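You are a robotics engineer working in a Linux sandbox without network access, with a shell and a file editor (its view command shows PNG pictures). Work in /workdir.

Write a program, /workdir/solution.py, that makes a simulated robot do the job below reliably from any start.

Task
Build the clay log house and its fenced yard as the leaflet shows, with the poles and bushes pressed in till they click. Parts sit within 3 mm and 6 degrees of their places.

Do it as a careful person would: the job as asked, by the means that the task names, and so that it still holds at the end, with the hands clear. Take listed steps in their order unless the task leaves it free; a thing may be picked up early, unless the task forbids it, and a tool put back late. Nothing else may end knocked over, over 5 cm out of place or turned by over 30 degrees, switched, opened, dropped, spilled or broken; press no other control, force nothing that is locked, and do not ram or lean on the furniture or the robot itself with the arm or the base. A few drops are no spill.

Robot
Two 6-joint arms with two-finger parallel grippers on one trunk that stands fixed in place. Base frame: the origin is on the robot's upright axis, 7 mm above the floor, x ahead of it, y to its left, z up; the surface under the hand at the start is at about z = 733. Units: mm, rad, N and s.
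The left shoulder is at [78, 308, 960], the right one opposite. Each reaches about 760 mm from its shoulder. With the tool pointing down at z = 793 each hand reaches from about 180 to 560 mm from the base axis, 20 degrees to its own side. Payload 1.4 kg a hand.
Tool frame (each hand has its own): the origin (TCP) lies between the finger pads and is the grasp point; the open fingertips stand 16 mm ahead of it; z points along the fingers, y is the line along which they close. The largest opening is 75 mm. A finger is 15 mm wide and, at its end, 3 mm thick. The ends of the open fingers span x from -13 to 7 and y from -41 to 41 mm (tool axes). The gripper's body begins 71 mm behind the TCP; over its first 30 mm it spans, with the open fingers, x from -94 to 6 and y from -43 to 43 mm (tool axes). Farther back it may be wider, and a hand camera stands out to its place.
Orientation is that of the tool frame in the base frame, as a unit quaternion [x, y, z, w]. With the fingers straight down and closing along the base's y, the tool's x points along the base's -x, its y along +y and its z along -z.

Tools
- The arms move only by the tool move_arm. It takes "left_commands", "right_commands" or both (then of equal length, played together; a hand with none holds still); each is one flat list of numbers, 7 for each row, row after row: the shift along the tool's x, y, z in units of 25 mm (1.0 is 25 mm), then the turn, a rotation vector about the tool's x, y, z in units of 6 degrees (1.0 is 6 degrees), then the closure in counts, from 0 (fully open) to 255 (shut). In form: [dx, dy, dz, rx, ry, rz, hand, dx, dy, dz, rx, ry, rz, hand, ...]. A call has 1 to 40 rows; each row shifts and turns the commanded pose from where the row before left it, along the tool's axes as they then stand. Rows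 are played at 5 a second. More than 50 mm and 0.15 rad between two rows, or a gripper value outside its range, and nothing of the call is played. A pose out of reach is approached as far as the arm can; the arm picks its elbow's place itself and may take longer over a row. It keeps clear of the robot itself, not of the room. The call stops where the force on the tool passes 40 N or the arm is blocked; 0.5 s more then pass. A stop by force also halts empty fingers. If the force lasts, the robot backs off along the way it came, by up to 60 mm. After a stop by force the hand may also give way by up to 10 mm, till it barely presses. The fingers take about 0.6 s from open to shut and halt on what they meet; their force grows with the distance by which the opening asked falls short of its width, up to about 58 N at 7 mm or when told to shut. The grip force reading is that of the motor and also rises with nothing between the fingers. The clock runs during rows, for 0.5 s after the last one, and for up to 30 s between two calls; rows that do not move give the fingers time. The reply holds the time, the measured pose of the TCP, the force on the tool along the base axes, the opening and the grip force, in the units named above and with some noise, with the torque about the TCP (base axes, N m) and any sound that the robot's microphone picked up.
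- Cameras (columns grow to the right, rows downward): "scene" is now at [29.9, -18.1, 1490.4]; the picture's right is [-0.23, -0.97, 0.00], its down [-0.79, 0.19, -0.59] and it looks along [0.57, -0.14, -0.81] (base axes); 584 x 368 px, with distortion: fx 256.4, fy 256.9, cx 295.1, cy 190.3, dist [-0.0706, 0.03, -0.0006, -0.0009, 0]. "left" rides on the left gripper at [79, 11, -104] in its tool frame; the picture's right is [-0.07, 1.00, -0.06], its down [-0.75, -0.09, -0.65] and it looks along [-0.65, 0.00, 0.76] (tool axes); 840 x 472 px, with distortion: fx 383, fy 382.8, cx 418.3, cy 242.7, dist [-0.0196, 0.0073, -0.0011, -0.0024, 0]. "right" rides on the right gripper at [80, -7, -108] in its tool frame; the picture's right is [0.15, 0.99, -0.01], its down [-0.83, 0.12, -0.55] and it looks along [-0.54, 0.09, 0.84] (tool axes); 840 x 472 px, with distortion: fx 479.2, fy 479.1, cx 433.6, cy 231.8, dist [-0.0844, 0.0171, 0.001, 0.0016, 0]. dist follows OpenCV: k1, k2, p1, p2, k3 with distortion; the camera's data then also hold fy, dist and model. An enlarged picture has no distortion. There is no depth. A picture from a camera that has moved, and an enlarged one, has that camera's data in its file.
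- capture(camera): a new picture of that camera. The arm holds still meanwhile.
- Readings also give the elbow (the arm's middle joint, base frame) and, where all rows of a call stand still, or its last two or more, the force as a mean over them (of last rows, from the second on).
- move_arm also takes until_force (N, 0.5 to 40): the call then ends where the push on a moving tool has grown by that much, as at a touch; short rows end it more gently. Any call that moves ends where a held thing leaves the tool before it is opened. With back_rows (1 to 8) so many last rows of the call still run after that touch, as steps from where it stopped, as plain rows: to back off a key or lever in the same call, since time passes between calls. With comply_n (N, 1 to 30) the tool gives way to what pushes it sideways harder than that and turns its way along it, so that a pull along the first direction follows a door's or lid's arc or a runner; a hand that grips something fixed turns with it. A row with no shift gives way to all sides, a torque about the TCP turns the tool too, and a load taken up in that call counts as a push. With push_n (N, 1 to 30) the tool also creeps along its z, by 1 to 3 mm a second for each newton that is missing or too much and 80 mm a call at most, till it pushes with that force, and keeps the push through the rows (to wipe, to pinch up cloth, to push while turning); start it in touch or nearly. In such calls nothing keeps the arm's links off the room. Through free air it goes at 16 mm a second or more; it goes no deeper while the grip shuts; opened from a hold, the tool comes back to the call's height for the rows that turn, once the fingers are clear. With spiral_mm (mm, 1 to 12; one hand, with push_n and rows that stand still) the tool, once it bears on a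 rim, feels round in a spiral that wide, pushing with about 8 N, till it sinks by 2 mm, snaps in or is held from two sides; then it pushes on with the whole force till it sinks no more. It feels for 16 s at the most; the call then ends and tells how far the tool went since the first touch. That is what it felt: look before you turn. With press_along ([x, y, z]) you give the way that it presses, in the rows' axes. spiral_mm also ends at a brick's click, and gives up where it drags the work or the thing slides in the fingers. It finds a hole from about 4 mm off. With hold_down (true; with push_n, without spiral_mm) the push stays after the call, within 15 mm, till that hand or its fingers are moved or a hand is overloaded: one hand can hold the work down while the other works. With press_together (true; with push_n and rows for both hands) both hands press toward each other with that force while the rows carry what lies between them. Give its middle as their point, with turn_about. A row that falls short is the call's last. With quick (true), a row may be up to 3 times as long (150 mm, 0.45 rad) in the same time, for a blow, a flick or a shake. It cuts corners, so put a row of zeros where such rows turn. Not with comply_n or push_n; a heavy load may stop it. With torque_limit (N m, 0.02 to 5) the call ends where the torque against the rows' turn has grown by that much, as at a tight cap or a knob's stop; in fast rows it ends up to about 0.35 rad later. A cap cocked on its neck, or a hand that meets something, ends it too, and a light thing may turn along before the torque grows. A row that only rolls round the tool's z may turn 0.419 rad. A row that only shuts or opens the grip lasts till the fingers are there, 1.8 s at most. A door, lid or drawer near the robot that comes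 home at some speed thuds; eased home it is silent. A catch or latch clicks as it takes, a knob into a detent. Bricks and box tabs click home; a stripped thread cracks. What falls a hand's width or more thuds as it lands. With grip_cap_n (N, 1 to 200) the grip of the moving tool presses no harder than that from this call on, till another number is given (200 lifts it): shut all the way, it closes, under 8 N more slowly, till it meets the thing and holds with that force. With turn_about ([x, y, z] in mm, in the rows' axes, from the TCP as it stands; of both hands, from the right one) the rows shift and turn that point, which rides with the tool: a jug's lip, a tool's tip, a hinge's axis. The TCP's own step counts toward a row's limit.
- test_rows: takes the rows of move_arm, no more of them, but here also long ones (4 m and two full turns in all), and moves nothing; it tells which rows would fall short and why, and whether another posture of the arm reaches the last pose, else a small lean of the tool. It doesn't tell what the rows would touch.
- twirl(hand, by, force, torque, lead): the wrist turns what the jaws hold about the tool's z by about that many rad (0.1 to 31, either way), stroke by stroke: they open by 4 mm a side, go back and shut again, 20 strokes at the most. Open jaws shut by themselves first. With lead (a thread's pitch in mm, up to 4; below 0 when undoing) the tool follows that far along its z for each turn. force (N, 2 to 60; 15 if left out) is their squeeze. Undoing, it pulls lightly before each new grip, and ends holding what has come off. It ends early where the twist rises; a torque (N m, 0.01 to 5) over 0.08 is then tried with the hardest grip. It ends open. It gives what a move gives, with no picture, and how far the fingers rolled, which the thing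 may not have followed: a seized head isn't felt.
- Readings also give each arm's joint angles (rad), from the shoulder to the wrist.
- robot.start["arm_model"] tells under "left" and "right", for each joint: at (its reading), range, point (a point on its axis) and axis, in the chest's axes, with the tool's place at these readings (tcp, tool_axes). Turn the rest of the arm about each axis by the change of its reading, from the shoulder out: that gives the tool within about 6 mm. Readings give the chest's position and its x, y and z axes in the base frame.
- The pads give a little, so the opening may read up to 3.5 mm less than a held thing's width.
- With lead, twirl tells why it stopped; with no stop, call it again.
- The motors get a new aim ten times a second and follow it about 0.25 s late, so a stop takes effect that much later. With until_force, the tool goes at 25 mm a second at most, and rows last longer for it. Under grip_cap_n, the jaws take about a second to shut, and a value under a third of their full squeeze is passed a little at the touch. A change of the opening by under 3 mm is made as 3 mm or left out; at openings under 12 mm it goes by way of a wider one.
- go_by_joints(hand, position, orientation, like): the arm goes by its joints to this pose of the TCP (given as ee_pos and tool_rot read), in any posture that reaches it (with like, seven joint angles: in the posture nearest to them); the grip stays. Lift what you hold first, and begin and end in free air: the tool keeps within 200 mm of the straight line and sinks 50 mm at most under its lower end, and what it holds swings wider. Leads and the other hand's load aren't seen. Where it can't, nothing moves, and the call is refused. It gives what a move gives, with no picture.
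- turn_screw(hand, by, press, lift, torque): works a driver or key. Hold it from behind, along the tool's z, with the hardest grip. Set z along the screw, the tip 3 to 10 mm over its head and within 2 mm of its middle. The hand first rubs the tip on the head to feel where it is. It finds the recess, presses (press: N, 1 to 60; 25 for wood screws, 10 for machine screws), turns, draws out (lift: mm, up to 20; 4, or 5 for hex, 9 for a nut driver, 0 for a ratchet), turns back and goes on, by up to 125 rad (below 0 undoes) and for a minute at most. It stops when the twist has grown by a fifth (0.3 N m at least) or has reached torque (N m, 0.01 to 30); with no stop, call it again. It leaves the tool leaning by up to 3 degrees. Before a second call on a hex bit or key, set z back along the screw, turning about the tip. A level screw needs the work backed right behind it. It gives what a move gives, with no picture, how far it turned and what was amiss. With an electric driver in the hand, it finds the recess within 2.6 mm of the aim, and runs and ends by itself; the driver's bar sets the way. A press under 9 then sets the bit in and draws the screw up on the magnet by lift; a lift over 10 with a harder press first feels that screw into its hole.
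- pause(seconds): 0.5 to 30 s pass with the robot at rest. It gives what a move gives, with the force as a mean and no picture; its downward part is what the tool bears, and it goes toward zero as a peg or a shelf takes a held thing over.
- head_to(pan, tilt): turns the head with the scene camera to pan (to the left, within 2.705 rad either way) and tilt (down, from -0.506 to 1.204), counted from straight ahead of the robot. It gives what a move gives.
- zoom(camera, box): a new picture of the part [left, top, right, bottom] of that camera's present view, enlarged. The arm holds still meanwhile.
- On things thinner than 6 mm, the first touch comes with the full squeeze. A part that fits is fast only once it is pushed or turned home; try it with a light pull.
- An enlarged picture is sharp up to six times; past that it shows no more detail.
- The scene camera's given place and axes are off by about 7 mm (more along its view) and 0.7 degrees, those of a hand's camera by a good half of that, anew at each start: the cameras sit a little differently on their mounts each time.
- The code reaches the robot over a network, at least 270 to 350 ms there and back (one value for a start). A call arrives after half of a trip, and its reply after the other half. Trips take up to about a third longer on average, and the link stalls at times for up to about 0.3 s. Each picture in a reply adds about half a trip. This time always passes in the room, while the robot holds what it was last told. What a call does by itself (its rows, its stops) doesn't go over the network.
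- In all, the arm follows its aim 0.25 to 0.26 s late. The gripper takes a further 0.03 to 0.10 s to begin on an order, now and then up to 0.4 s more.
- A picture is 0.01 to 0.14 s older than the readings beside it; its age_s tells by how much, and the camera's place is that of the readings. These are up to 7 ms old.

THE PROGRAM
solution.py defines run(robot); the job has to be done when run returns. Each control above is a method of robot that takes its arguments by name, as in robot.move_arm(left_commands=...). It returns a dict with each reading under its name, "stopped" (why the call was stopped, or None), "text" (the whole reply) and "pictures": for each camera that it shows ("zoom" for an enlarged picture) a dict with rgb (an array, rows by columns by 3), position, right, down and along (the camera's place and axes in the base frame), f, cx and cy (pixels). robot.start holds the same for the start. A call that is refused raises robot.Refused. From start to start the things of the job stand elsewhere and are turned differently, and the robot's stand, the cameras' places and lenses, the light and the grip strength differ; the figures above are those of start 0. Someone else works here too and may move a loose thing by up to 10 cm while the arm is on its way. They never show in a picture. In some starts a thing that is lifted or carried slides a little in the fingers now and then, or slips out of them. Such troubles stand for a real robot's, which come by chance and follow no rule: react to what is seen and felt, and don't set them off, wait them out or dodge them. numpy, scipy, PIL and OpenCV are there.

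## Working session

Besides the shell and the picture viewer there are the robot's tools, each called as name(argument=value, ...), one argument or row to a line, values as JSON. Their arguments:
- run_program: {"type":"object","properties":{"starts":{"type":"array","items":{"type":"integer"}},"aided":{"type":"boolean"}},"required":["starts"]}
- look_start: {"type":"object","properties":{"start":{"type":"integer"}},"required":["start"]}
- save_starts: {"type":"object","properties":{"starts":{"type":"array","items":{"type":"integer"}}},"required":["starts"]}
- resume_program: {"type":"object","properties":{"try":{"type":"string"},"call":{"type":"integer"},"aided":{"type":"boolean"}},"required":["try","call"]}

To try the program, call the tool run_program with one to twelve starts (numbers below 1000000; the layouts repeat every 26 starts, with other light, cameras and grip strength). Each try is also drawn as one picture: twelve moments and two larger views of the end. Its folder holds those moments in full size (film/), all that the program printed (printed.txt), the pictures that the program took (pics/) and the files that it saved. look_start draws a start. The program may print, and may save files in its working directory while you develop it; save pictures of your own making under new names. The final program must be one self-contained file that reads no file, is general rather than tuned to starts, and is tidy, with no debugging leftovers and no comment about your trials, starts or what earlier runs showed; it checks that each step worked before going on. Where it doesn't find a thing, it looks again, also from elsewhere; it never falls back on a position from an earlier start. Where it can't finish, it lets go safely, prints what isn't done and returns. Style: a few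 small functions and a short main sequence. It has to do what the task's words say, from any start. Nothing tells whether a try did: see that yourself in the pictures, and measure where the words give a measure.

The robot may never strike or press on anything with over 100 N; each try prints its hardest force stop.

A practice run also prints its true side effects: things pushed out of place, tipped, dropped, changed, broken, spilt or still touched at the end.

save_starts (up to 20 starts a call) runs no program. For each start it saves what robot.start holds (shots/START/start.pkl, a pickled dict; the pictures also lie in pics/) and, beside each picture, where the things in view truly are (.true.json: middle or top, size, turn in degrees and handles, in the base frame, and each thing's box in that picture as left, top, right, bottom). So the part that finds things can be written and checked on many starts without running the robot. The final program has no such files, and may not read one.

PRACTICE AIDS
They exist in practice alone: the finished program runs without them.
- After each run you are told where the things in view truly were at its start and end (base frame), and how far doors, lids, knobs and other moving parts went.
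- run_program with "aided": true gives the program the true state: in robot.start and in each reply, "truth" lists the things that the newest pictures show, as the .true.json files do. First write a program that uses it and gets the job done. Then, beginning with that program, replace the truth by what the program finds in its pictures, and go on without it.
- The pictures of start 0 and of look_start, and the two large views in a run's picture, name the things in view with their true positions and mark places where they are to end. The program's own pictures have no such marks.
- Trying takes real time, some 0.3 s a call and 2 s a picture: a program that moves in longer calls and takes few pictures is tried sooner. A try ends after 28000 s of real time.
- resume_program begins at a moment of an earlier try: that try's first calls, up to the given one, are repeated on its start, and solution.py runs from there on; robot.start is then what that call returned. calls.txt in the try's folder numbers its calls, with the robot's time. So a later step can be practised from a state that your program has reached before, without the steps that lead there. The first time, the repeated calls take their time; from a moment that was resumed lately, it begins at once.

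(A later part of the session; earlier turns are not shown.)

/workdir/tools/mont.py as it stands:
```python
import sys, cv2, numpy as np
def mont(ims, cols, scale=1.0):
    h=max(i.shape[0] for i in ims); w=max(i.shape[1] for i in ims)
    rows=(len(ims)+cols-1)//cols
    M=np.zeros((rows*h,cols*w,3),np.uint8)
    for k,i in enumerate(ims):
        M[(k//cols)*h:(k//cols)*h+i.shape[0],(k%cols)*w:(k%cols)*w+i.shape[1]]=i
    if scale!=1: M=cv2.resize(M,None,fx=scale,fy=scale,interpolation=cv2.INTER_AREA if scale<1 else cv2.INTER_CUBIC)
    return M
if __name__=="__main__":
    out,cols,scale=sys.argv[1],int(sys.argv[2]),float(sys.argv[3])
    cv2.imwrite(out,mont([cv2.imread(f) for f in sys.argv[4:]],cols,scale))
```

View /workdir/v/a.png

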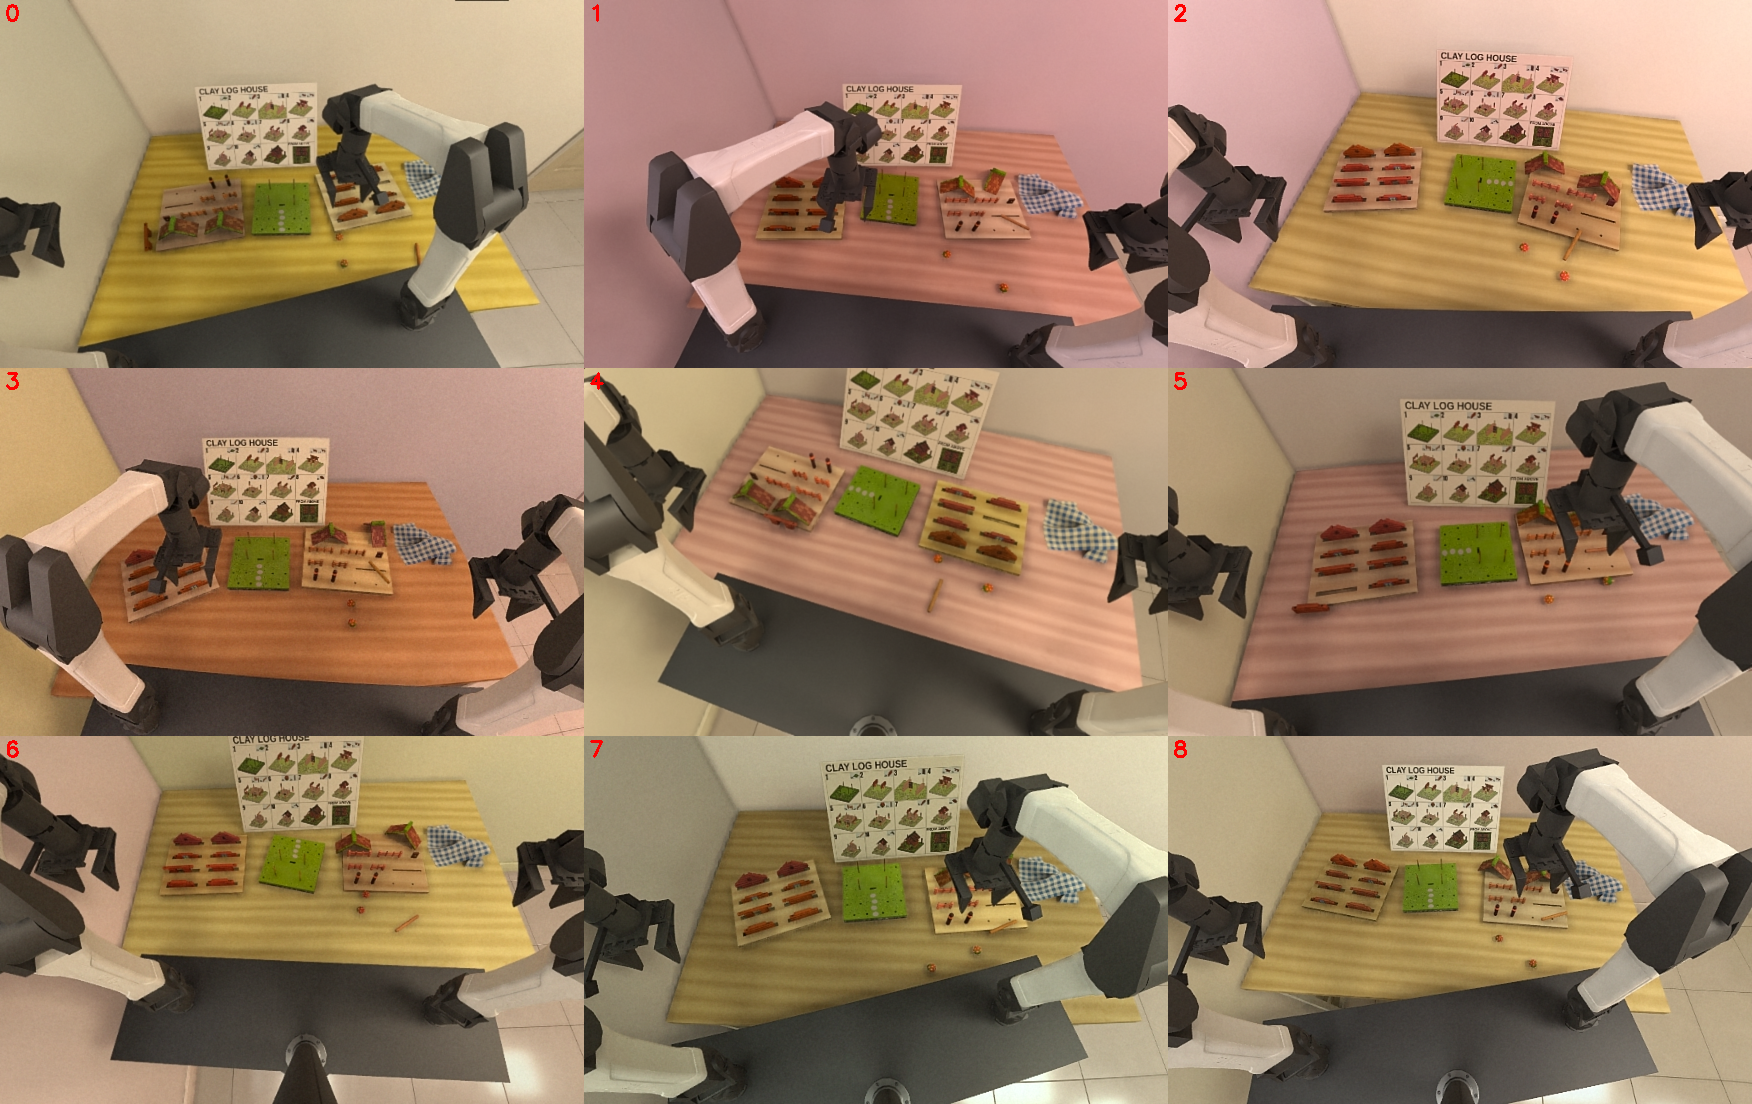

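View /workdir/v/b.png

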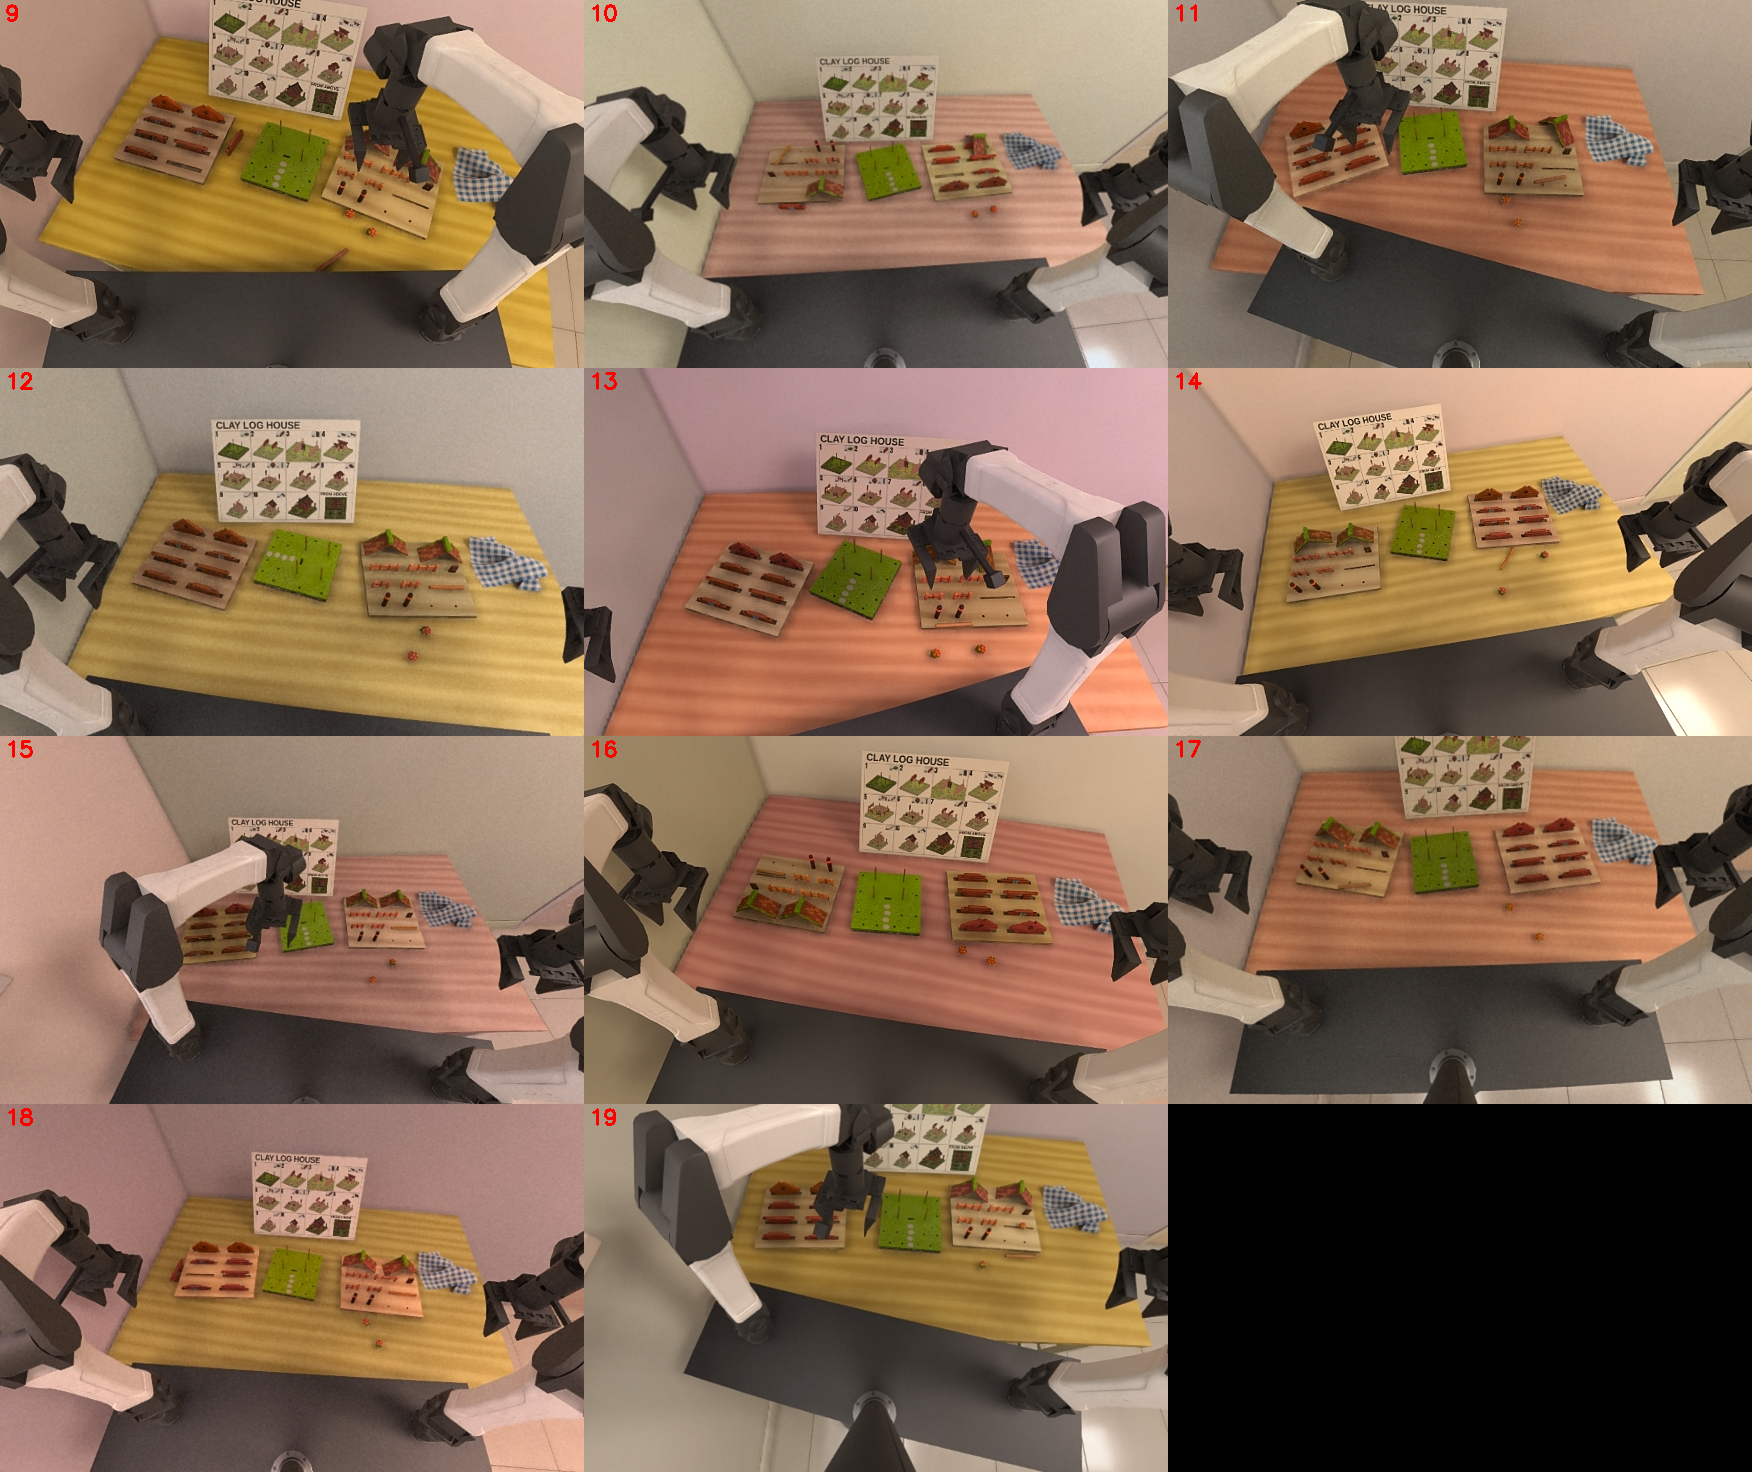

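```bash
cd /workdir; python3 - <<'EOF'
import json
for s in range(20):
    seen={}
    for c in ('scene','left','right'):
        d=json.load(open(f'shots/{s}/pics/000_{c}.true.json'))
        for t in d['things']:
            seen[(t['name'],tuple(t['centre']))]=t
        if set(d)-{'time_s','things'}: print(d.keys())
    print(s,'; '.join(f"{t['name'].replace(' wall','').replace('log house ','').replace('log ','')} {[int(x) for x in t['centre']]} {t['yaw']:.0f}"+(f" T{t['tilt']}" if t['tilt'] else '') for t in seen.values() if t['name'] not in ('long fence',) ).replace(', ',','))
EOF
cat > solution.py <<'EOF'
import numpy as np, json
def run(robot):
    x0,y0=212,62
    for j in range(3):
        for i in range(4):
            cx=232+i*36.3+ (1.5-i)*j*0.9; cy=81+j*30
            r=robot.zoom(camera="scene", box=[cx-26,cy-17,cx+26,cy+17])
EOF
```

```text
0 lawn [484,-78,772] -102; lower side [561,-435,756] -91; lower side [446,-298,756] -91; doorway [464,363,751] 7; plain end [504,-299,756] -91; window [445,-434,752] -91; window [562,-299,752] -91; gable [387,-433,770] -89; gable [388,-297,770] 89; plank door [520,302,755] -93; ridge beam [212,-451,738] -20; roof half [451,119,778] -102; roof half [468,266,778] -97; short fence [565,89,759] -93
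1 lawn [525,14,784] -92; lower side [490,249,768] -84; lower side [477,384,768] -84; doorway [420,370,768] 95; plain end [433,243,768] 96; window [375,237,763] -84; window [361,372,763] 96; gable [535,390,782] 96; gable [548,254,782] 96; plank door [540,-409,767] 95; ridge beam [460,-409,763] -118 T15; roof half [575,-225,790] 86; roof half [635,-370,783] 157 T6; short fence [467,-204,770] 95
2 lawn [560,-7,776] -8; lower side [486,395,760] 93; lower side [602,401,760] -87; doorway [551,262,760] 93; plain end [544,398,760] 93; window [493,259,756] -87; window [609,265,756] 93; gable [660,404,774] 93; gable [667,268,774] 93; plank door [478,-384,759] 73; ridge beam [353,-251,751] 145 T11; roof half [616,-205,775] 86 T6; roof half [534,-363,782] 64; short fence [488,-167,763] 73
3 lawn [538,120,789] -87; lower side [362,433,773] 119; lower side [463,489,773] 119; doorway [479,342,773] -61; plain end [412,461,773] -61; window [428,314,768] 119; window [529,370,768] 119; gable [514,517,786] 119; plank door [582,-269,772] 88; ridge beam [519,-262,768] -146 T15; roof half [645,-107,794] 96; roof half [687,-270,788] 8 T6; short fence [535,-58,775] 88; short fence [533,-135,775] 88
4 lawn [540,164,775] 174; lower side [624,-200,759] -92; lower side [511,-61,759] -92; doorway [377,403,754] 88; plain end [569,-62,759] -92; window [508,-197,754] -92; window [627,-64,754] -92; gable [450,-195,772] -92; gable [453,-59,772] -92; plank door [502,554,758] -95; ridge beam [297,-61,741] -8; roof half [421,384,780] -97; roof half [433,521,780] -95; short fence [538,341,761] -95
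5 lawn [516,-64,784] 178; lower side [387,367,763] 89; lower side [554,180,768] -87; doorway [496,177,768] -87; plain end [488,313,768] -87; window [546,316,764] 93; window [438,173,764] -87; gable [604,320,782] 93; gable [612,184,782] 93; plank door [538,-440,767] 90; ridge beam [484,-410,762] 90; roof half [610,-257,790] 85; roof half [585,-405,790] 87; short fence [482,-230,771] 90
6 lawn [536,69,775] 80; lower side [428,439,759] 94; lower side [439,303,759] 94; doorway [485,455,759] 96; plain end [497,308,759] 94; window [544,448,754] 94; window [554,312,754] 94; gable [602,452,772] 94; gable [612,317,772] 94; plank door [572,-351,758] 91; ridge beam [325,-303,741] -54; roof half [613,-139,773] -87 T6; roof half [656,-322,780] -124; short fence [515,-142,761] 91
7 lawn [510,-95,789] -99; lower side [458,260,773] 96; lower side [472,125,773] 96; doorway [516,267,773] 96; plain end [530,131,773] 96; window [573,273,768] 96; window [588,137,768] 96; gable [631,279,787] 96; gable [645,143,787] 96; plank door [412,-506,772] 80; ridge beam [290,-439,768] -80 T15; roof half [497,-363,795] 93; roof half [508,-530,788] 152 T6; short fence [394,-290,775] 80
8 lawn [571,-3,774] -96; lower side [674,334,758] 69; lower side [517,249,758] 69; doorway [620,355,758] 69; plain end [571,228,758] 69; window [566,376,754] 69; window [626,207,754] 69; gable [728,314,772] -111; gable [680,187,772] 69; plank door [472,-433,757] 76; ridge beam [380,-397,753] 97 T15; roof half [608,-247,773] 53 T6; roof half [540,-394,780] 87; short fence [471,-216,760] 76
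9 lawn [496,-29,778] -110; lower side [516,382,762] 72; lower side [551,116,757] -27; doorway [567,351,762] -107; plain end [530,235,762] 72; window [626,347,757] 72; window [585,217,757] 72; gable [682,329,776] 72; gable [640,199,776] 72; plank door [401,-400,761] 65; ridge beam [215,-134,744] 124; roof half [536,-259,783] 81; roof half [466,-387,783] 63; short fence [439,-187,764] 65
10 lawn [527,-43,785] -77; lower side [618,-392,770] 94 T15; lower side [606,-257,769] -86; doorway [554,-396,769] 93 T10; plain end [548,-260,769] 94; window [499,-400,764] -86; window [396,279,759] -94; gable [441,-403,782] -86; gable [432,-267,782] -86; plank door [520,362,768] -91; ridge beam [609,340,764] -23 T15; roof half [447,173,790] -94; roof half [627,-397,784] 2 T6; short fence [570,151,771] -91
11 lawn [492,231,777] -66; lower side [276,508,761] 127; lower side [359,400,761] 127; doorway [322,543,761] 127; plain end [396,446,761] 127; window [368,578,757] 128; window [451,470,757] 127; gable [414,614,775] 127; gable [497,506,775] 127; plank door [559,-172,760] 104; ridge beam [454,-135,756] 117 T15; roof half [580,8,783] 105; roof half [638,-134,776] -137 T6; short fence [455,18,764] 104
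12 lawn [561,60,778] 169; lower side [460,432,762] 80; lower side [437,298,762] 80; doorway [517,423,762] 80; plain end [494,289,762] 80; window [574,413,757] 80; window [551,279,757] 80; gable [631,403,775] 80; gable [608,269,775] 80; plank door [579,-364,761] 96; ridge beam [522,-339,756] 96; roof half [635,-180,783] 97; roof half [630,-337,781] 96 T2; short fence [504,-160,764] 96
13 lawn [543,-115,777] -130; lower side [651,220,761] 60; lower side [581,103,761] 59; doorway [531,133,761] -121; plain end [602,250,761] -121; window [552,280,757] -121; window [482,163,757] 59; gable [701,190,775] 59; gable [631,73,775] 59; plank door [422,-511,760] 77; ridge beam [332,-319,756] 78 T15; roof half [546,-348,783] 74; roof half [527,-485,776] 176 T6; short fence [419,-294,764] 77
14 lawn [566,-15,771] -108; lower side [499,-255,755] 86; lower side [490,-391,755] 86; doorway [557,-259,755] 86; plain end [548,-395,755] 86; window [615,-263,750] 86; window [606,-399,750] 86; gable [673,-267,768] 86; gable [663,-403,768] 86; plank door [512,175,754] 91; ridge beam [420,-270,737] -42; roof half [575,362,776] -77; roof half [567,220,776] -90; short fence [454,384,757] 91
15 lawn [522,75,770] -72; lower side [463,464,754] -77; lower side [380,305,754] 103; doorway [406,451,754] 103; plain end [437,318,754] 103; window [350,438,750] -77; window [493,331,750] 103; gable [519,477,768] 103; gable [550,344,768] 103; plank door [607,-331,753] 96; ridge beam [550,-307,748] 96; roof half [654,-148,776] -85; roof half [669,-285,776] 96; short fence [530,-128,756] 96
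16 lawn [518,55,781] -86; lower side [520,-197,765] -85; lower side [635,-186,765] -84; doorway [591,-327,765] -84; plain end [577,-191,765] -84; window [533,-332,760] -84; window [649,-321,760] -84; gable [475,-338,779] -84; gable [462,-203,779] 97; plank door [504,458,764] -92; ridge beam [566,428,760] -93; roof half [431,283,786] -94; roof half [435,421,786] -92; short fence [550,246,767] -92
17 lawn [519,15,769] -84; lower side [440,-249,753] 97; lower side [456,-384,753] 97; doorway [513,-378,753] -83; plain end [498,-243,753] -83; window [555,-236,748] 97; window [571,-371,748] 97; gable [613,-229,767] 97; gable [629,-364,767] 97; plank door [539,192,752] 78; ridge beam [435,280,748] -85 T15; roof half [629,366,775] 69; roof half [603,217,775] 74; short fence [530,409,755] 78
18 lawn [550,33,786] -99; lower side [578,246,770] 92; lower side [462,242,770] 92; doorway [521,464,765] -7; plain end [520,244,770] 92; window [573,382,766] 92; window [457,378,766] -88; gable [631,384,784] 92; gable [636,249,784] 92; plank door [531,-392,769] -92; ridge beam [478,-359,764] 87; roof half [600,-216,792] 78; roof half [587,-365,792] 97; short fence [489,-179,772] -92
19 lawn [507,18,772] -81; lower side [351,406,756] 103; lower side [463,433,756] 103; doorway [439,287,756] 103; plain end [407,419,756] 103; window [382,274,751] 103; window [495,300,751] 103; gable [520,446,770] 103; gable [551,314,770] 103; plank door [631,-345,755] 100; ridge beam [472,-336,738] 103; roof half [658,-153,777] 95; roof half [688,-304,777] 88; short fence [542,-147,758] 100
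```

run_program(
  starts=[12],
)

```text
start 12: the program ran to its end; ended at 7 s after 12 calls; force stops 0; side effects: none; picture: runs/004_start12/film.png
truly, at the start (base frame, mm): log house lawn middle [561.0, 60.0, 778.0], turned 169.0 degrees; lower side wall middle [460.0, 432.0, 762.0], turned 80.0 degrees; lower side wall middle [437.0, 298.0, 762.0], turned 80.0 degrees; doorway wall middle [517.0, 423.0, 762.0], turned 80.0 degrees; plain end wall middle [494.0, 289.0, 762.0], turned 80.0 degrees; window wall middle [574.0, 413.0, 757.0], turned 80.0 degrees; window wall middle [551.0, 279.0, 757.0], turned 80.0 degrees; log gable middle [631.0, 403.0, 775.0], turned 80.0 degrees; log gable middle [608.0, 269.0, 775.0], turned 80.0 degrees; plank door middle [579.0, -364.0, 761.0], turned 96.0 degrees; ridge beam middle [522.0, -339.0, 756.0], turned 96.0 degrees; roof half middle [635.0, -180.0, 783.0], turned 97.0 degrees; roof half middle [630.0, -337.0, 781.0], turned 96.0 degrees; long fence middle [560.0, -172.0, 764.0], turned 96.0 degrees; long fence middle [570.0, -276.0, 764.0], turned 96.0 degrees; short fence middle [504.0, -160.0, 764.0], turned 96.0 degrees
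truly, at the end (base frame, mm): log house lawn middle [561.0, 60.0, 778.0], turned 169.0 degrees; lower side wall middle [460.0, 432.0, 762.0], turned 80.0 degrees; lower side wall middle [437.0, 298.0, 762.0], turned 80.0 degrees; doorway wall middle [517.0, 423.0, 762.0], turned 80.0 degrees; plain end wall middle [494.0, 289.0, 762.0], turned 80.0 degrees; window wall middle [574.0, 413.0, 757.0], turned 80.0 degrees; window wall middle [551.0, 279.0, 757.0], turned 80.0 degrees; log gable middle [631.0, 403.0, 775.0], turned 80.0 degrees; log gable middle [608.0, 269.0, 775.0], turned 80.0 degrees; plank door middle [579.0, -364.0, 761.0], turned 96.0 degrees; ridge beam middle [522.0, -339.0, 756.0], turned 96.0 degrees; roof half middle [635.0, -180.0, 783.0], turned 97.0 degrees; roof half middle [630.0, -337.0, 781.0], turned 96.0 degrees; long fence middle [560.0, -172.0, 764.0], turned 96.0 degrees; long fence middle [570.0, -276.0, 764.0], turned 96.0 degrees; short fence middle [504.0, -160.0, 764.0], turned 96.0 degrees
```

```bash
cd /workdir; python3 tools/mont.py v/a.png 3 1 runs/004_start12/pics/0*_zoom.png
```

```text
(no output)
```

View /workdir/v/a.png

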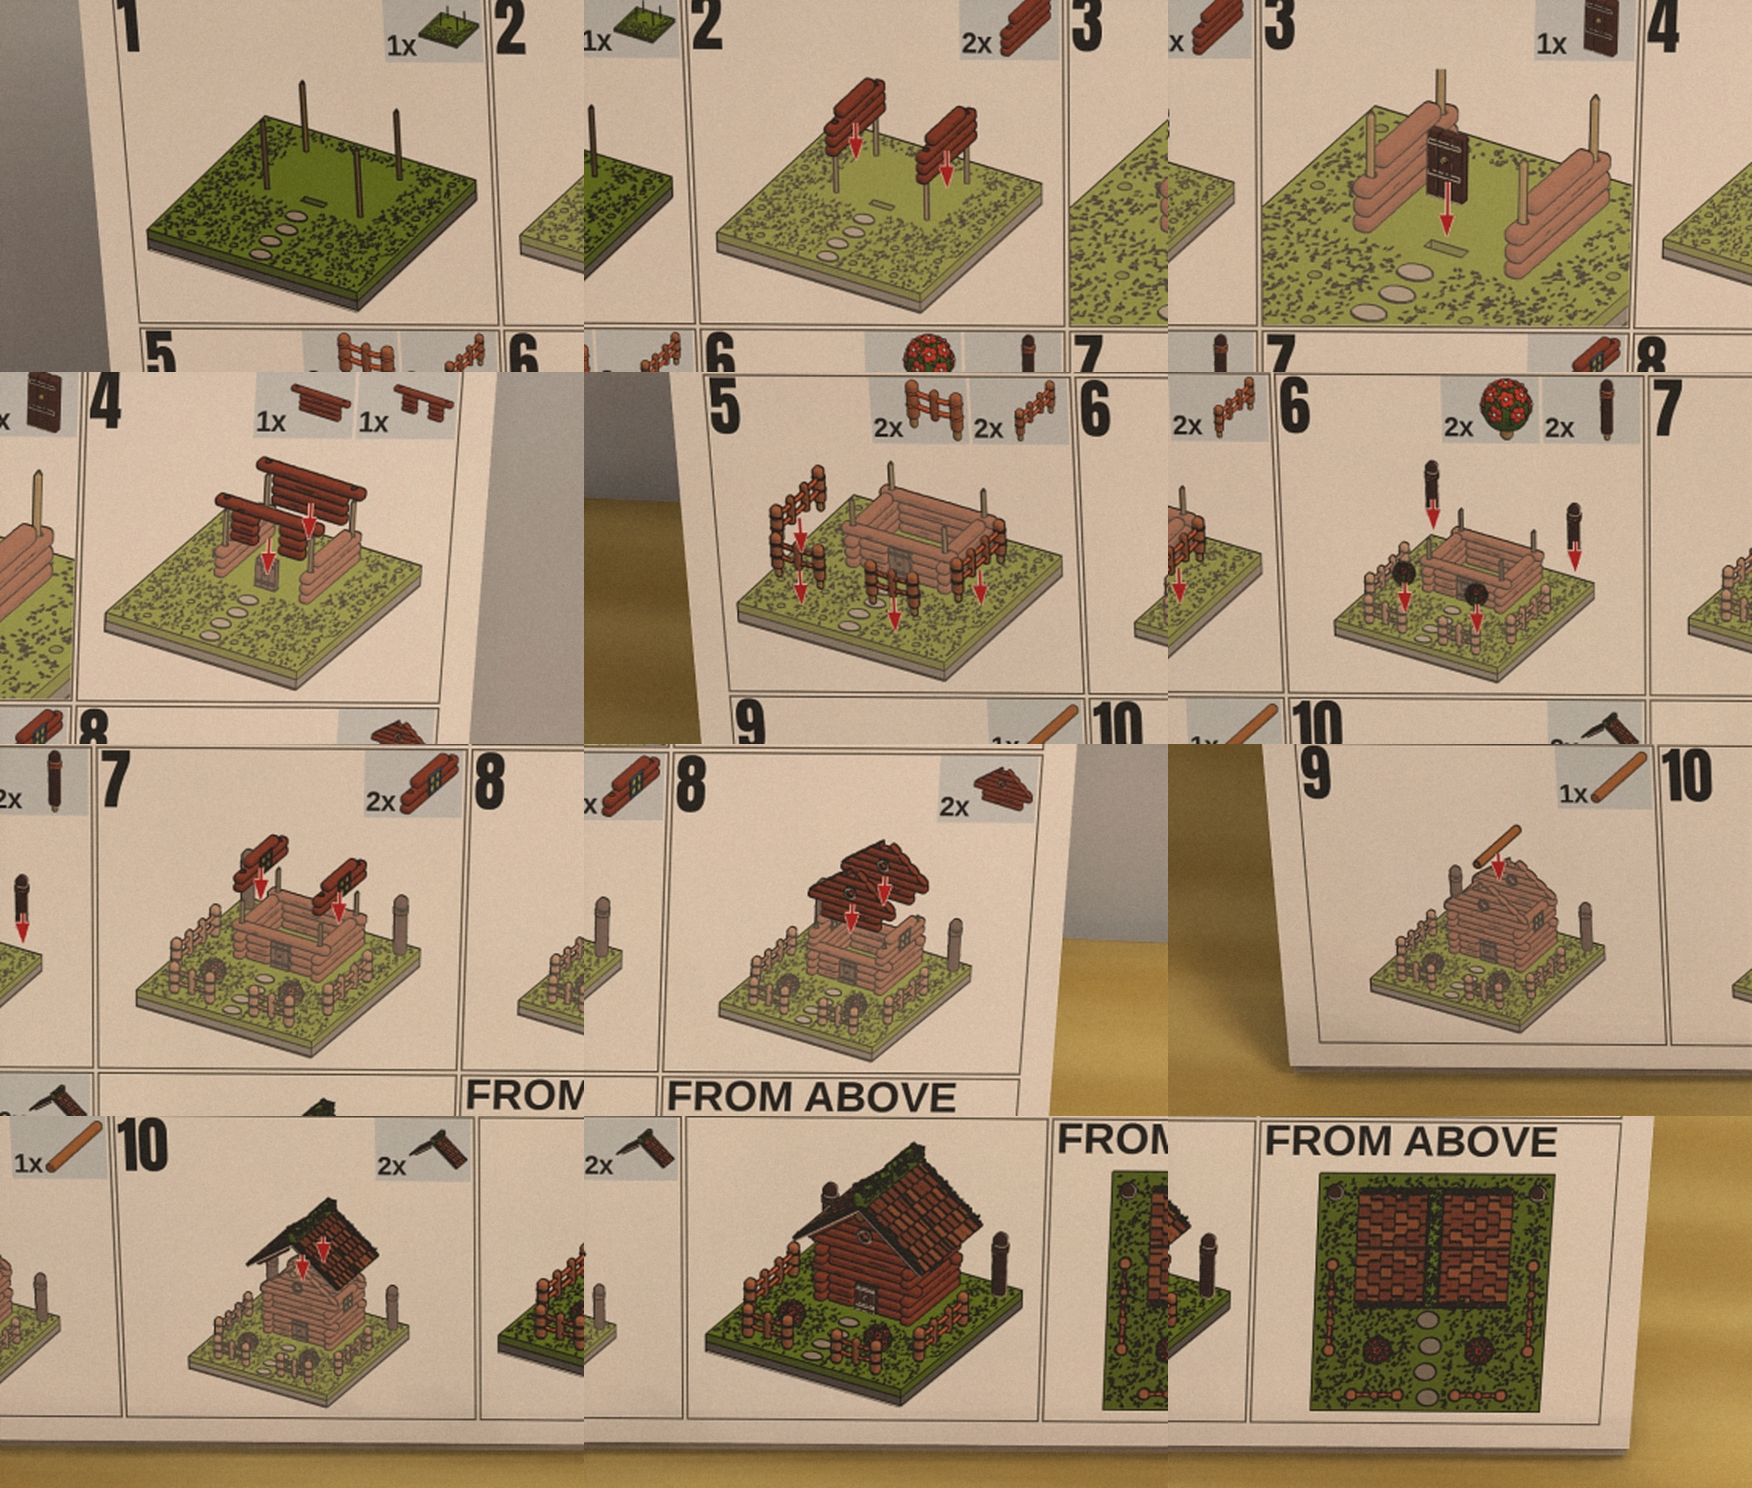

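save_starts(
  starts=[26,27,28,29,30,31,32,33,34,35,36,37,52,53,60,62,78,79,86,88],
)

```text
shots/26: start.pkl, pics/000_scene.true.json, pics/000_right.true.json, pics/000_left.true.json
shots/27: start.pkl, pics/000_scene.true.json, pics/000_right.true.json, pics/000_left.true.json
shots/28: start.pkl, pics/000_scene.true.json, pics/000_right.true.json, pics/000_left.true.json
shots/29: start.pkl, pics/000_scene.true.json, pics/000_right.true.json, pics/000_left.true.json
shots/30: start.pkl, pics/000_scene.true.json, pics/000_right.true.json, pics/000_left.true.json
shots/31: start.pkl, pics/000_scene.true.json, pics/000_right.true.json, pics/000_left.true.json
shots/32: start.pkl, pics/000_scene.true.json, pics/000_right.true.json, pics/000_left.true.json
shots/33: start.pkl, pics/000_scene.true.json, pics/000_right.true.json, pics/000_left.true.json
shots/34: start.pkl, pics/000_scene.true.json, pics/000_right.true.json, pics/000_left.true.json
shots/35: start.pkl, pics/000_scene.true.json, pics/000_right.true.json, pics/000_left.true.json
shots/36: start.pkl, pics/000_scene.true.json, pics/000_right.true.json, pics/000_left.true.json
shots/37: start.pkl, pics/000_scene.true.json, pics/000_right.true.json, pics/000_left.true.json
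shots/52: start.pkl, pics/000_scene.true.json, pics/000_right.true.json, pics/000_left.true.json
shots/53: start.pkl, pics/000_scene.true.json, pics/000_right.true.json, pics/000_left.true.json
shots/60: start.pkl, pics/000_scene.true.json, pics/000_right.true.json, pics/000_left.true.json
shots/62: start.pkl, pics/000_scene.true.json, pics/000_right.true.json, pics/000_left.true.json
shots/78: start.pkl, pics/000_scene.true.json, pics/000_right.true.json, pics/000_left.true.json
shots/79: start.pkl, pics/000_scene.true.json, pics/000_right.true.json, pics/000_left.true.json
shots/86: start.pkl, pics/000_scene.true.json, pics/000_right.true.json, pics/000_left.true.json
shots/88: start.pkl, pics/000_scene.true.json, pics/000_right.true.json, pics/000_left.true.json
```

```bash
cd /workdir; cat > tools/truth.py <<'EOF'
import json,sys
def things(s):
    seen={}
    for c in ('scene','left','right'):
        d=json.load(open(f'/workdir/shots/{s}/pics/000_{c}.true.json'))
        for t in d['things']:
            seen[(t['name'],tuple(t['centre']))]=t
    return list(seen.values())
if __name__=="__main__":
  for s in sys.argv[1:]:
    print(s,'; '.join(f"{t['name'].replace(' wall','').replace('log house ','').replace('log ','')} {[int(x) for x in t['centre']]} {t['yaw']:.0f}"+(f" T{t['tilt']}" if t['tilt'] else '') for t in things(s) if t['name'] not in ('long fence',) ).replace(', ',','))
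EOF
python3 tools/truth.py 0 26 52 78 1 27 53 8 34 60 10 36 62; pip list 2>/dev/null | head -40; which gcc g++ cc
```

```text
0 lawn [484,-78,772] -102; lower side [561,-435,756] -91; lower side [446,-298,756] -91; doorway [464,363,751] 7; plain end [504,-299,756] -91; window [445,-434,752] -91; window [562,-299,752] -91; gable [387,-433,770] -89; gable [388,-297,770] 89; plank door [520,302,755] -93; ridge beam [212,-451,738] -20; roof half [451,119,778] -102; roof half [468,266,778] -97; short fence [565,89,759] -93
26 lawn [484,-78,780] -102; lower side [446,-298,764] -91; doorway [464,363,759] 7; plain end [504,-299,764] -91; window [445,-434,760] -91; window [562,-299,760] -91; gable [387,-433,778] -89; gable [388,-297,778] 89; plank door [520,302,763] -93; ridge beam [212,-451,746] -20; roof half [451,119,786] -102; roof half [468,266,786] -97; short fence [565,89,766] -93; short fence [568,166,766] -93
52 lawn [484,-78,779] -102; lower side [561,-435,763] -91; lower side [446,-298,763] -91; doorway [464,363,758] 7; plain end [504,-299,763] -91; window [445,-434,759] -91; window [562,-299,759] -91; gable [387,-433,777] -89; gable [388,-297,777] 89; plank door [520,302,762] -93; ridge beam [212,-451,745] -20; roof half [451,119,785] -102; roof half [468,266,785] -97; short fence [565,89,765] -93
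78 lawn [485,-78,776] -102; lower side [561,-435,760] -91; lower side [447,-298,760] -91; doorway [464,363,755] 7; plain end [505,-298,760] -91; window [445,-434,756] -91; gable [387,-433,774] -89; gable [389,-297,774] 89; plank door [520,302,759] -92; ridge beam [212,-451,742] -20; roof half [450,119,782] -102; roof half [468,266,782] -97; short fence [565,90,763] -92; short fence [568,167,763] -93
1 lawn [525,14,784] -92; lower side [490,249,768] -84; lower side [477,384,768] -84; doorway [420,370,768] 95; plain end [433,243,768] 96; window [375,237,763] -84; window [361,372,763] 96; gable [535,390,782] 96; gable [548,254,782] 96; plank door [540,-409,767] 95; ridge beam [460,-409,763] -118 T15; roof half [575,-225,790] 86; roof half [635,-370,783] 157 T6; short fence [467,-204,770] 95
27 lawn [525,14,778] -92; lower side [490,248,762] -84; lower side [477,384,762] -84; doorway [420,369,762] 95; plain end [433,243,762] 96; window [375,237,757] -84; window [362,372,757] 96; gable [535,390,776] 96; gable [548,254,776] 96; plank door [540,-409,761] 95; ridge beam [459,-409,757] -118 T15; roof half [575,-225,783] 86; roof half [635,-370,777] 157 T6; short fence [467,-205,764] 95
53 lawn [525,14,773] -92; lower side [490,248,757] -84; lower side [477,384,757] -84; doorway [420,369,757] 95; plain end [433,243,757] 96; window [375,237,753] -84; window [362,372,753] 96; gable [535,390,771] 96; gable [548,254,771] 96; plank door [540,-409,756] 95; ridge beam [459,-409,752] -118 T15; roof half [575,-225,779] 86; roof half [635,-370,772] 157 T6; short fence [467,-205,759] 95
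8 lawn [571,-3,774] -96; lower side [674,334,758] 69; lower side [517,249,758] 69; doorway [620,355,758] 69; plain end [571,228,758] 69; window [566,376,754] 69; window [626,207,754] 69; gable [728,314,772] -111; gable [680,187,772] 69; plank door [472,-433,757] 76; ridge beam [380,-397,753] 97 T15; roof half [608,-247,773] 53 T6; roof half [540,-394,780] 87; short fence [471,-216,760] 76
34 lawn [571,-3,782] -96; lower side [674,334,766] 69; lower side [517,249,766] 69; doorway [620,355,766] 69; plain end [571,228,766] 69; window [566,376,762] 69; window [626,207,762] 69; gable [728,314,780] -111; gable [680,187,780] 69; plank door [472,-433,765] 76; ridge beam [380,-397,761] 97 T15; roof half [608,-247,781] 53 T6; roof half [540,-394,788] 87; short fence [471,-216,768] 76
60 lawn [571,-3,777] -96; lower side [674,334,761] 69; lower side [517,249,761] 69; doorway [620,355,761] 69; plain end [571,228,761] 69; window [566,376,756] 69; window [626,207,756] 69; gable [728,314,775] -111; gable [680,187,775] 69; plank door [472,-433,760] 76; ridge beam [380,-397,756] 97 T15; roof half [608,-247,776] 53 T6; roof half [540,-394,783] 87; short fence [471,-216,763] 76
10 lawn [527,-43,785] -77; lower side [618,-392,770] 94 T15; lower side [606,-257,769] -86; doorway [554,-396,769] 93 T10; plain end [548,-260,769] 94; window [499,-400,764] -86; window [396,279,759] -94; gable [441,-403,782] -86; gable [432,-267,782] -86; plank door [520,362,768] -91; ridge beam [609,340,764] -23 T15; roof half [447,173,790] -94; roof half [627,-397,784] 2 T6; short fence [570,151,771] -91
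36 lawn [527,-43,781] -77; lower side [618,-392,765] 94 T15; lower side [606,-257,765] -86; doorway [554,-396,765] 93 T10; plain end [548,-260,765] 94; window [499,-400,760] -86; window [396,279,755] -94; gable [441,-403,778] -86; gable [432,-267,778] -86; plank door [520,362,764] -91; ridge beam [609,340,760] -23 T15; roof half [447,173,786] -94; roof half [627,-397,780] 2 T6; short fence [570,151,767] -91
62 lawn [527,-43,777] -77; lower side [618,-392,762] 94 T15; lower side [606,-257,761] -86; doorway [554,-396,762] 93 T10; plain end [548,-260,761] 94; window [499,-400,757] -86; window [396,279,752] -94; gable [441,-403,775] -86; gable [432,-267,775] -86; plank door [520,362,760] -91; ridge beam [609,340,756] -23 T15; roof half [447,173,783] -94; roof half [627,-397,776] 2 T6; short fence [570,151,764] -91which: no gcc in (/usr/local/sbin:/usr/local/bin:/usr/sbin:/usr/bin:/sbin:/bin)
which: no g++ in (/usr/local/sbin:/usr/local/bin:/usr/sbin:/usr/bin:/sbin:/bin)
which: no cc in (/usr/local/sbin:/usr/local/bin:/usr/sbin:/usr/bin:/sbin:/bin)
```

```bash
cd /workdir; cat > solution.py <<'EOF'
import numpy as np, time, os
from scipy.spatial.transform import Rotation as Rot
np.set_printoptions(precision=2, suppress=True, linewidth=200)
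def run(robot):
    print(os.getcwd())
    r=robot.start
    def show(tag,r):
        R=Rot.from_quat(r['left_tool_rot'])
        print(tag, r['time_s'], r['left_ee_pos'], np.degrees((R*Rot.from_quat([0,1,0,0]).inv()).as_rotvec()), r['left_wrist_force'], r['left_joint angles'], r['left_grip_width'], r['stopped'])
    show('start',r)
    for i in range(3):
        t=time.time(); r=robot.move_arm(left_commands=[0,0,0,0,0,0,0]); show('zero',r)
    print(time.time()-t, r['text'], r.keys(), r['pictures'].keys())
    t=time.time(); r=robot.go_by_joints(hand='left', position=[330,60,860], orientation=[0,1,0,0]); show('joints',r); print(time.time()-t, r['text'])
    for i in range(2):
        r=robot.move_arm(left_commands=[0,0,0,0,0,0,0]); show('zero',r)
    for ax in range(3):
        for d in [1]*6+[-1]*10+[1]*4:
            row=[0]*7; row[ax]=d/25
            r=robot.move_arm(left_commands=row); show(f'ax{ax} {d}',r)
    t=time.time(); r=robot.move_arm(left_commands=[0,0.2,0,0,0,0,0]*20+[0,-0.2,0,0,0,0,0]*20); show('long',r); print(time.time()-t)
    t=time.time(); r=robot.pause(seconds=2); show('pause',r); print(time.time()-t, r['text'])
    t=time.time(); r=robot.capture(camera='left'); print(time.time()-t, r['text'])
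    t=time.time(); r=robot.zoom(camera='left',box=[300,100,540,300]); print(time.time()-t, r['text'], r['pictures']['zoom']['rgb'].shape)
    t=time.time(); r=robot.zoom(camera='left',box=[0,0,840,472]); print(time.time()-t, r['text'], r['pictures']['zoom']['rgb'].shape)
    t=time.time(); r=robot.zoom(camera='left',box=[300,100,400,400]); print(time.time()-t, r['text'], r['pictures']['zoom']['rgb'].shape)
    t=time.time(); r=robot.head_to(pan=0,tilt=1.1); print(time.time()-t, r['pictures'].keys())
    r=robot.test_rows(left_commands=[-20,0,0,0,0,0,0]); print(r)
EOF
```

```text
(no output)
```

run_program(
  starts=[12],
)

```text
start 12: the program ran to its end; ended at 89 s after 74 calls; force stops 0; side effects: none; picture: runs/006_start12/film.png
truly, at the start (base frame, mm): log house lawn middle [561.0, 60.0, 778.0], turned 169.0 degrees; lower side wall middle [460.0, 432.0, 762.0], turned 80.0 degrees; lower side wall middle [437.0, 298.0, 762.0], turned 80.0 degrees; doorway wall middle [517.0, 423.0, 762.0], turned 80.0 degrees; plain end wall middle [494.0, 289.0, 762.0], turned 80.0 degrees; window wall middle [574.0, 413.0, 757.0], turned 80.0 degrees; window wall middle [551.0, 279.0, 757.0], turned 80.0 degrees; log gable middle [631.0, 403.0, 775.0], turned 80.0 degrees; log gable middle [608.0, 269.0, 775.0], turned 80.0 degrees; plank door middle [579.0, -364.0, 761.0], turned 96.0 degrees; ridge beam middle [522.0, -339.0, 756.0], turned 96.0 degrees; roof half middle [635.0, -180.0, 783.0], turned 97.0 degrees; roof half middle [630.0, -337.0, 781.0], turned 96.0 degrees; long fence middle [560.0, -172.0, 764.0], turned 96.0 degrees; long fence middle [570.0, -276.0, 764.0], turned 96.0 degrees; short fence middle [504.0, -160.0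, 764.0], turned 96.0 degrees
truly, at the end (base frame, mm): log house lawn middle [561.0, 60.0, 778.0], turned 169.0 degrees; lower side wall middle [437.0, 298.0, 762.0], turned 80.0 degrees; plain end wall middle [494.0, 289.0, 762.0], turned 80.0 degrees; window wall middle [551.0, 279.0, 757.0], turned 80.0 degrees; log gable middle [631.0, 403.0, 775.0], turned 80.0 degrees; log gable middle [608.0, 269.0, 775.0], turned 80.0 degrees; plank door middle [579.0, -364.0, 761.0], turned 96.0 degrees; ridge beam middle [522.0, -339.0, 756.0], turned 96.0 degrees; roof half middle [635.0, -180.0, 783.0], turned 97.0 degrees; roof half middle [630.0, -337.0, 781.0], turned 96.0 degrees; long fence middle [560.0, -172.0, 764.0], turned 96.0 degrees; long fence middle [570.0, -276.0, 764.0], turned 96.0 degrees; short fence middle [504.0, -160.0, 764.0], turned 96.0 degrees; short fence middle [512.0, -237.0, 764.0], turned 96.0 degrees; corner pole middle [451.0, -167.0, 778.0], turned 176.0 degrees; corner pole middle [456.0, -222.0, 778.0], turned 115.0 degrees
 ] [0.0, -0.2, -1.1] [0.651, 0.545, 0.0, 1.611, 0.983, 1.573, 0.653] 75.0 None
ax2 -1 68.4 [330.4, 60.6, 860.3] [ 0.   -0.34  0.  ] [-0.3, -0.3, -0.6] [0.651, 0.545, 0.0, 1.611, 0.983, 1.573, 0.653] 75.0 None
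ax2 1 69.5 [330.4, 60.6, 860.3] [ 0.   -0.34  0.  ] [0.6, 0.1, -0.7] [0.651, 0.545, 0.0, 1.611, 0.983, 1.573, 0.653] 75.0 None
ax2 1 70.5 [330.5, 60.5, 860.1] [ 0.   -0.34  0.  ] [-1.6, 0.9, 0.1] [0.651, 0.545, 0.0, 1.611, 0.983, 1.573, 0.653] 75.0 None
ax2 1 71.7 [330.7, 60.7, 860.1] [ 0.   -0.34  0.11] [-2.1, 1.3, -0.8] [0.651, 0.545, 0.0, 1.611, 0.983, 1.573, 0.653] 75.0 None
ax2 1 72.8 [330.8, 60.4, 860.1] [-0.11 -0.34  0.  ] [0.0, 1.0, -1.2] [0.651, 0.545, 0.0, 1.611, 0.981, 1.573, 0.653] 75.0 None
long 81.6 [331.4, 62.0, 861.1] [-0.46 -0.92 -0.11] [-1.9, 2.4, -0.9] [0.648, 0.532, 0.0, 1.625, 0.969, 1.573, 0.646] 75.0 None
5.703576326370239
pause 84.5 [331.3, 62.2, 861.5] [-0.34 -0.8  -0.11] [-2.9, 1.5, 0.5] [0.648, 0.532, 0.0, 1.623, 0.97, 1.573, 0.646] 75.0 None
1.728557825088501 time_s: 84.5
left_ee_pos: [331.3, 62.2, 861.5]
left_tool_rot: [0.001, 1.0, -0.003, 0.007]
left_wrist_force: [-2.9, 1.5, 0.5]
left_mean force: [-2.48, 2.17, -0.33]
left_torque: [-0.04, -0.06, -0.04]
left_grip_width: 75.0
left_gripper_force: 0.1
left_joint angles: [0.648, 0.532, 0.0, 1.623, 0.97, 1.573, 0.646]
left_elbow: [183.0, 207.1, 1187.9]
right_ee_pos: [257.4, -471.0, 972.3]
right_tool_rot: [0.002, 1.0, 0.001, 0.002]
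right_wrist_force: [0.0, 0.4, -0.6]
right_mean force: [-0.06, -0.11, -0.03]
right_torque: [0.0, 0.02, 0.02]
right_grip_width: 75.0
right_gripper_force: 0.1
right_joint angles: [-0.618, 0.089, 0.0, 1.763, 1.288, 1.567, -0.614]
right_elbow: [95.0, -324.9, 1223.1]
chest position: [-0.0, -0.2, 960.1]
chest axes: [[1.0, 0.0, 0.0], [0.0, 1.0, 0.0], [0.0, 0.0, 1.0]]
head pan, tilt: [0.127, 0.92]
0.8481273651123047 taken
0.856987476348877 2.36 times; it has an f, cx and cy of its own (475, 840, 3)
0.8665986061096191 0.95 times; it has an f, cx and cy of its own (475, 840, 3)
0.8827900886535645 1.57 times; it has an f, cx and cy of its own (475, 840, 3)
0.9609596729278564 dict_keys([])
{'stopped': None, 'text': 'left hand would fall short: row 1 (row 1: joint 4 at its end (1 is at the shoulder); short by 356.0 mm and 0.0 rad; no clear posture reaches the last pose from here)', 'left hand would fall short': 'row 1 (row 1: joint 4 at its end (1 is at the shoulder); short by 356.0 mm and 0.0 rad; no clear posture reaches the last pose from here)', 'pictures': {}}
```

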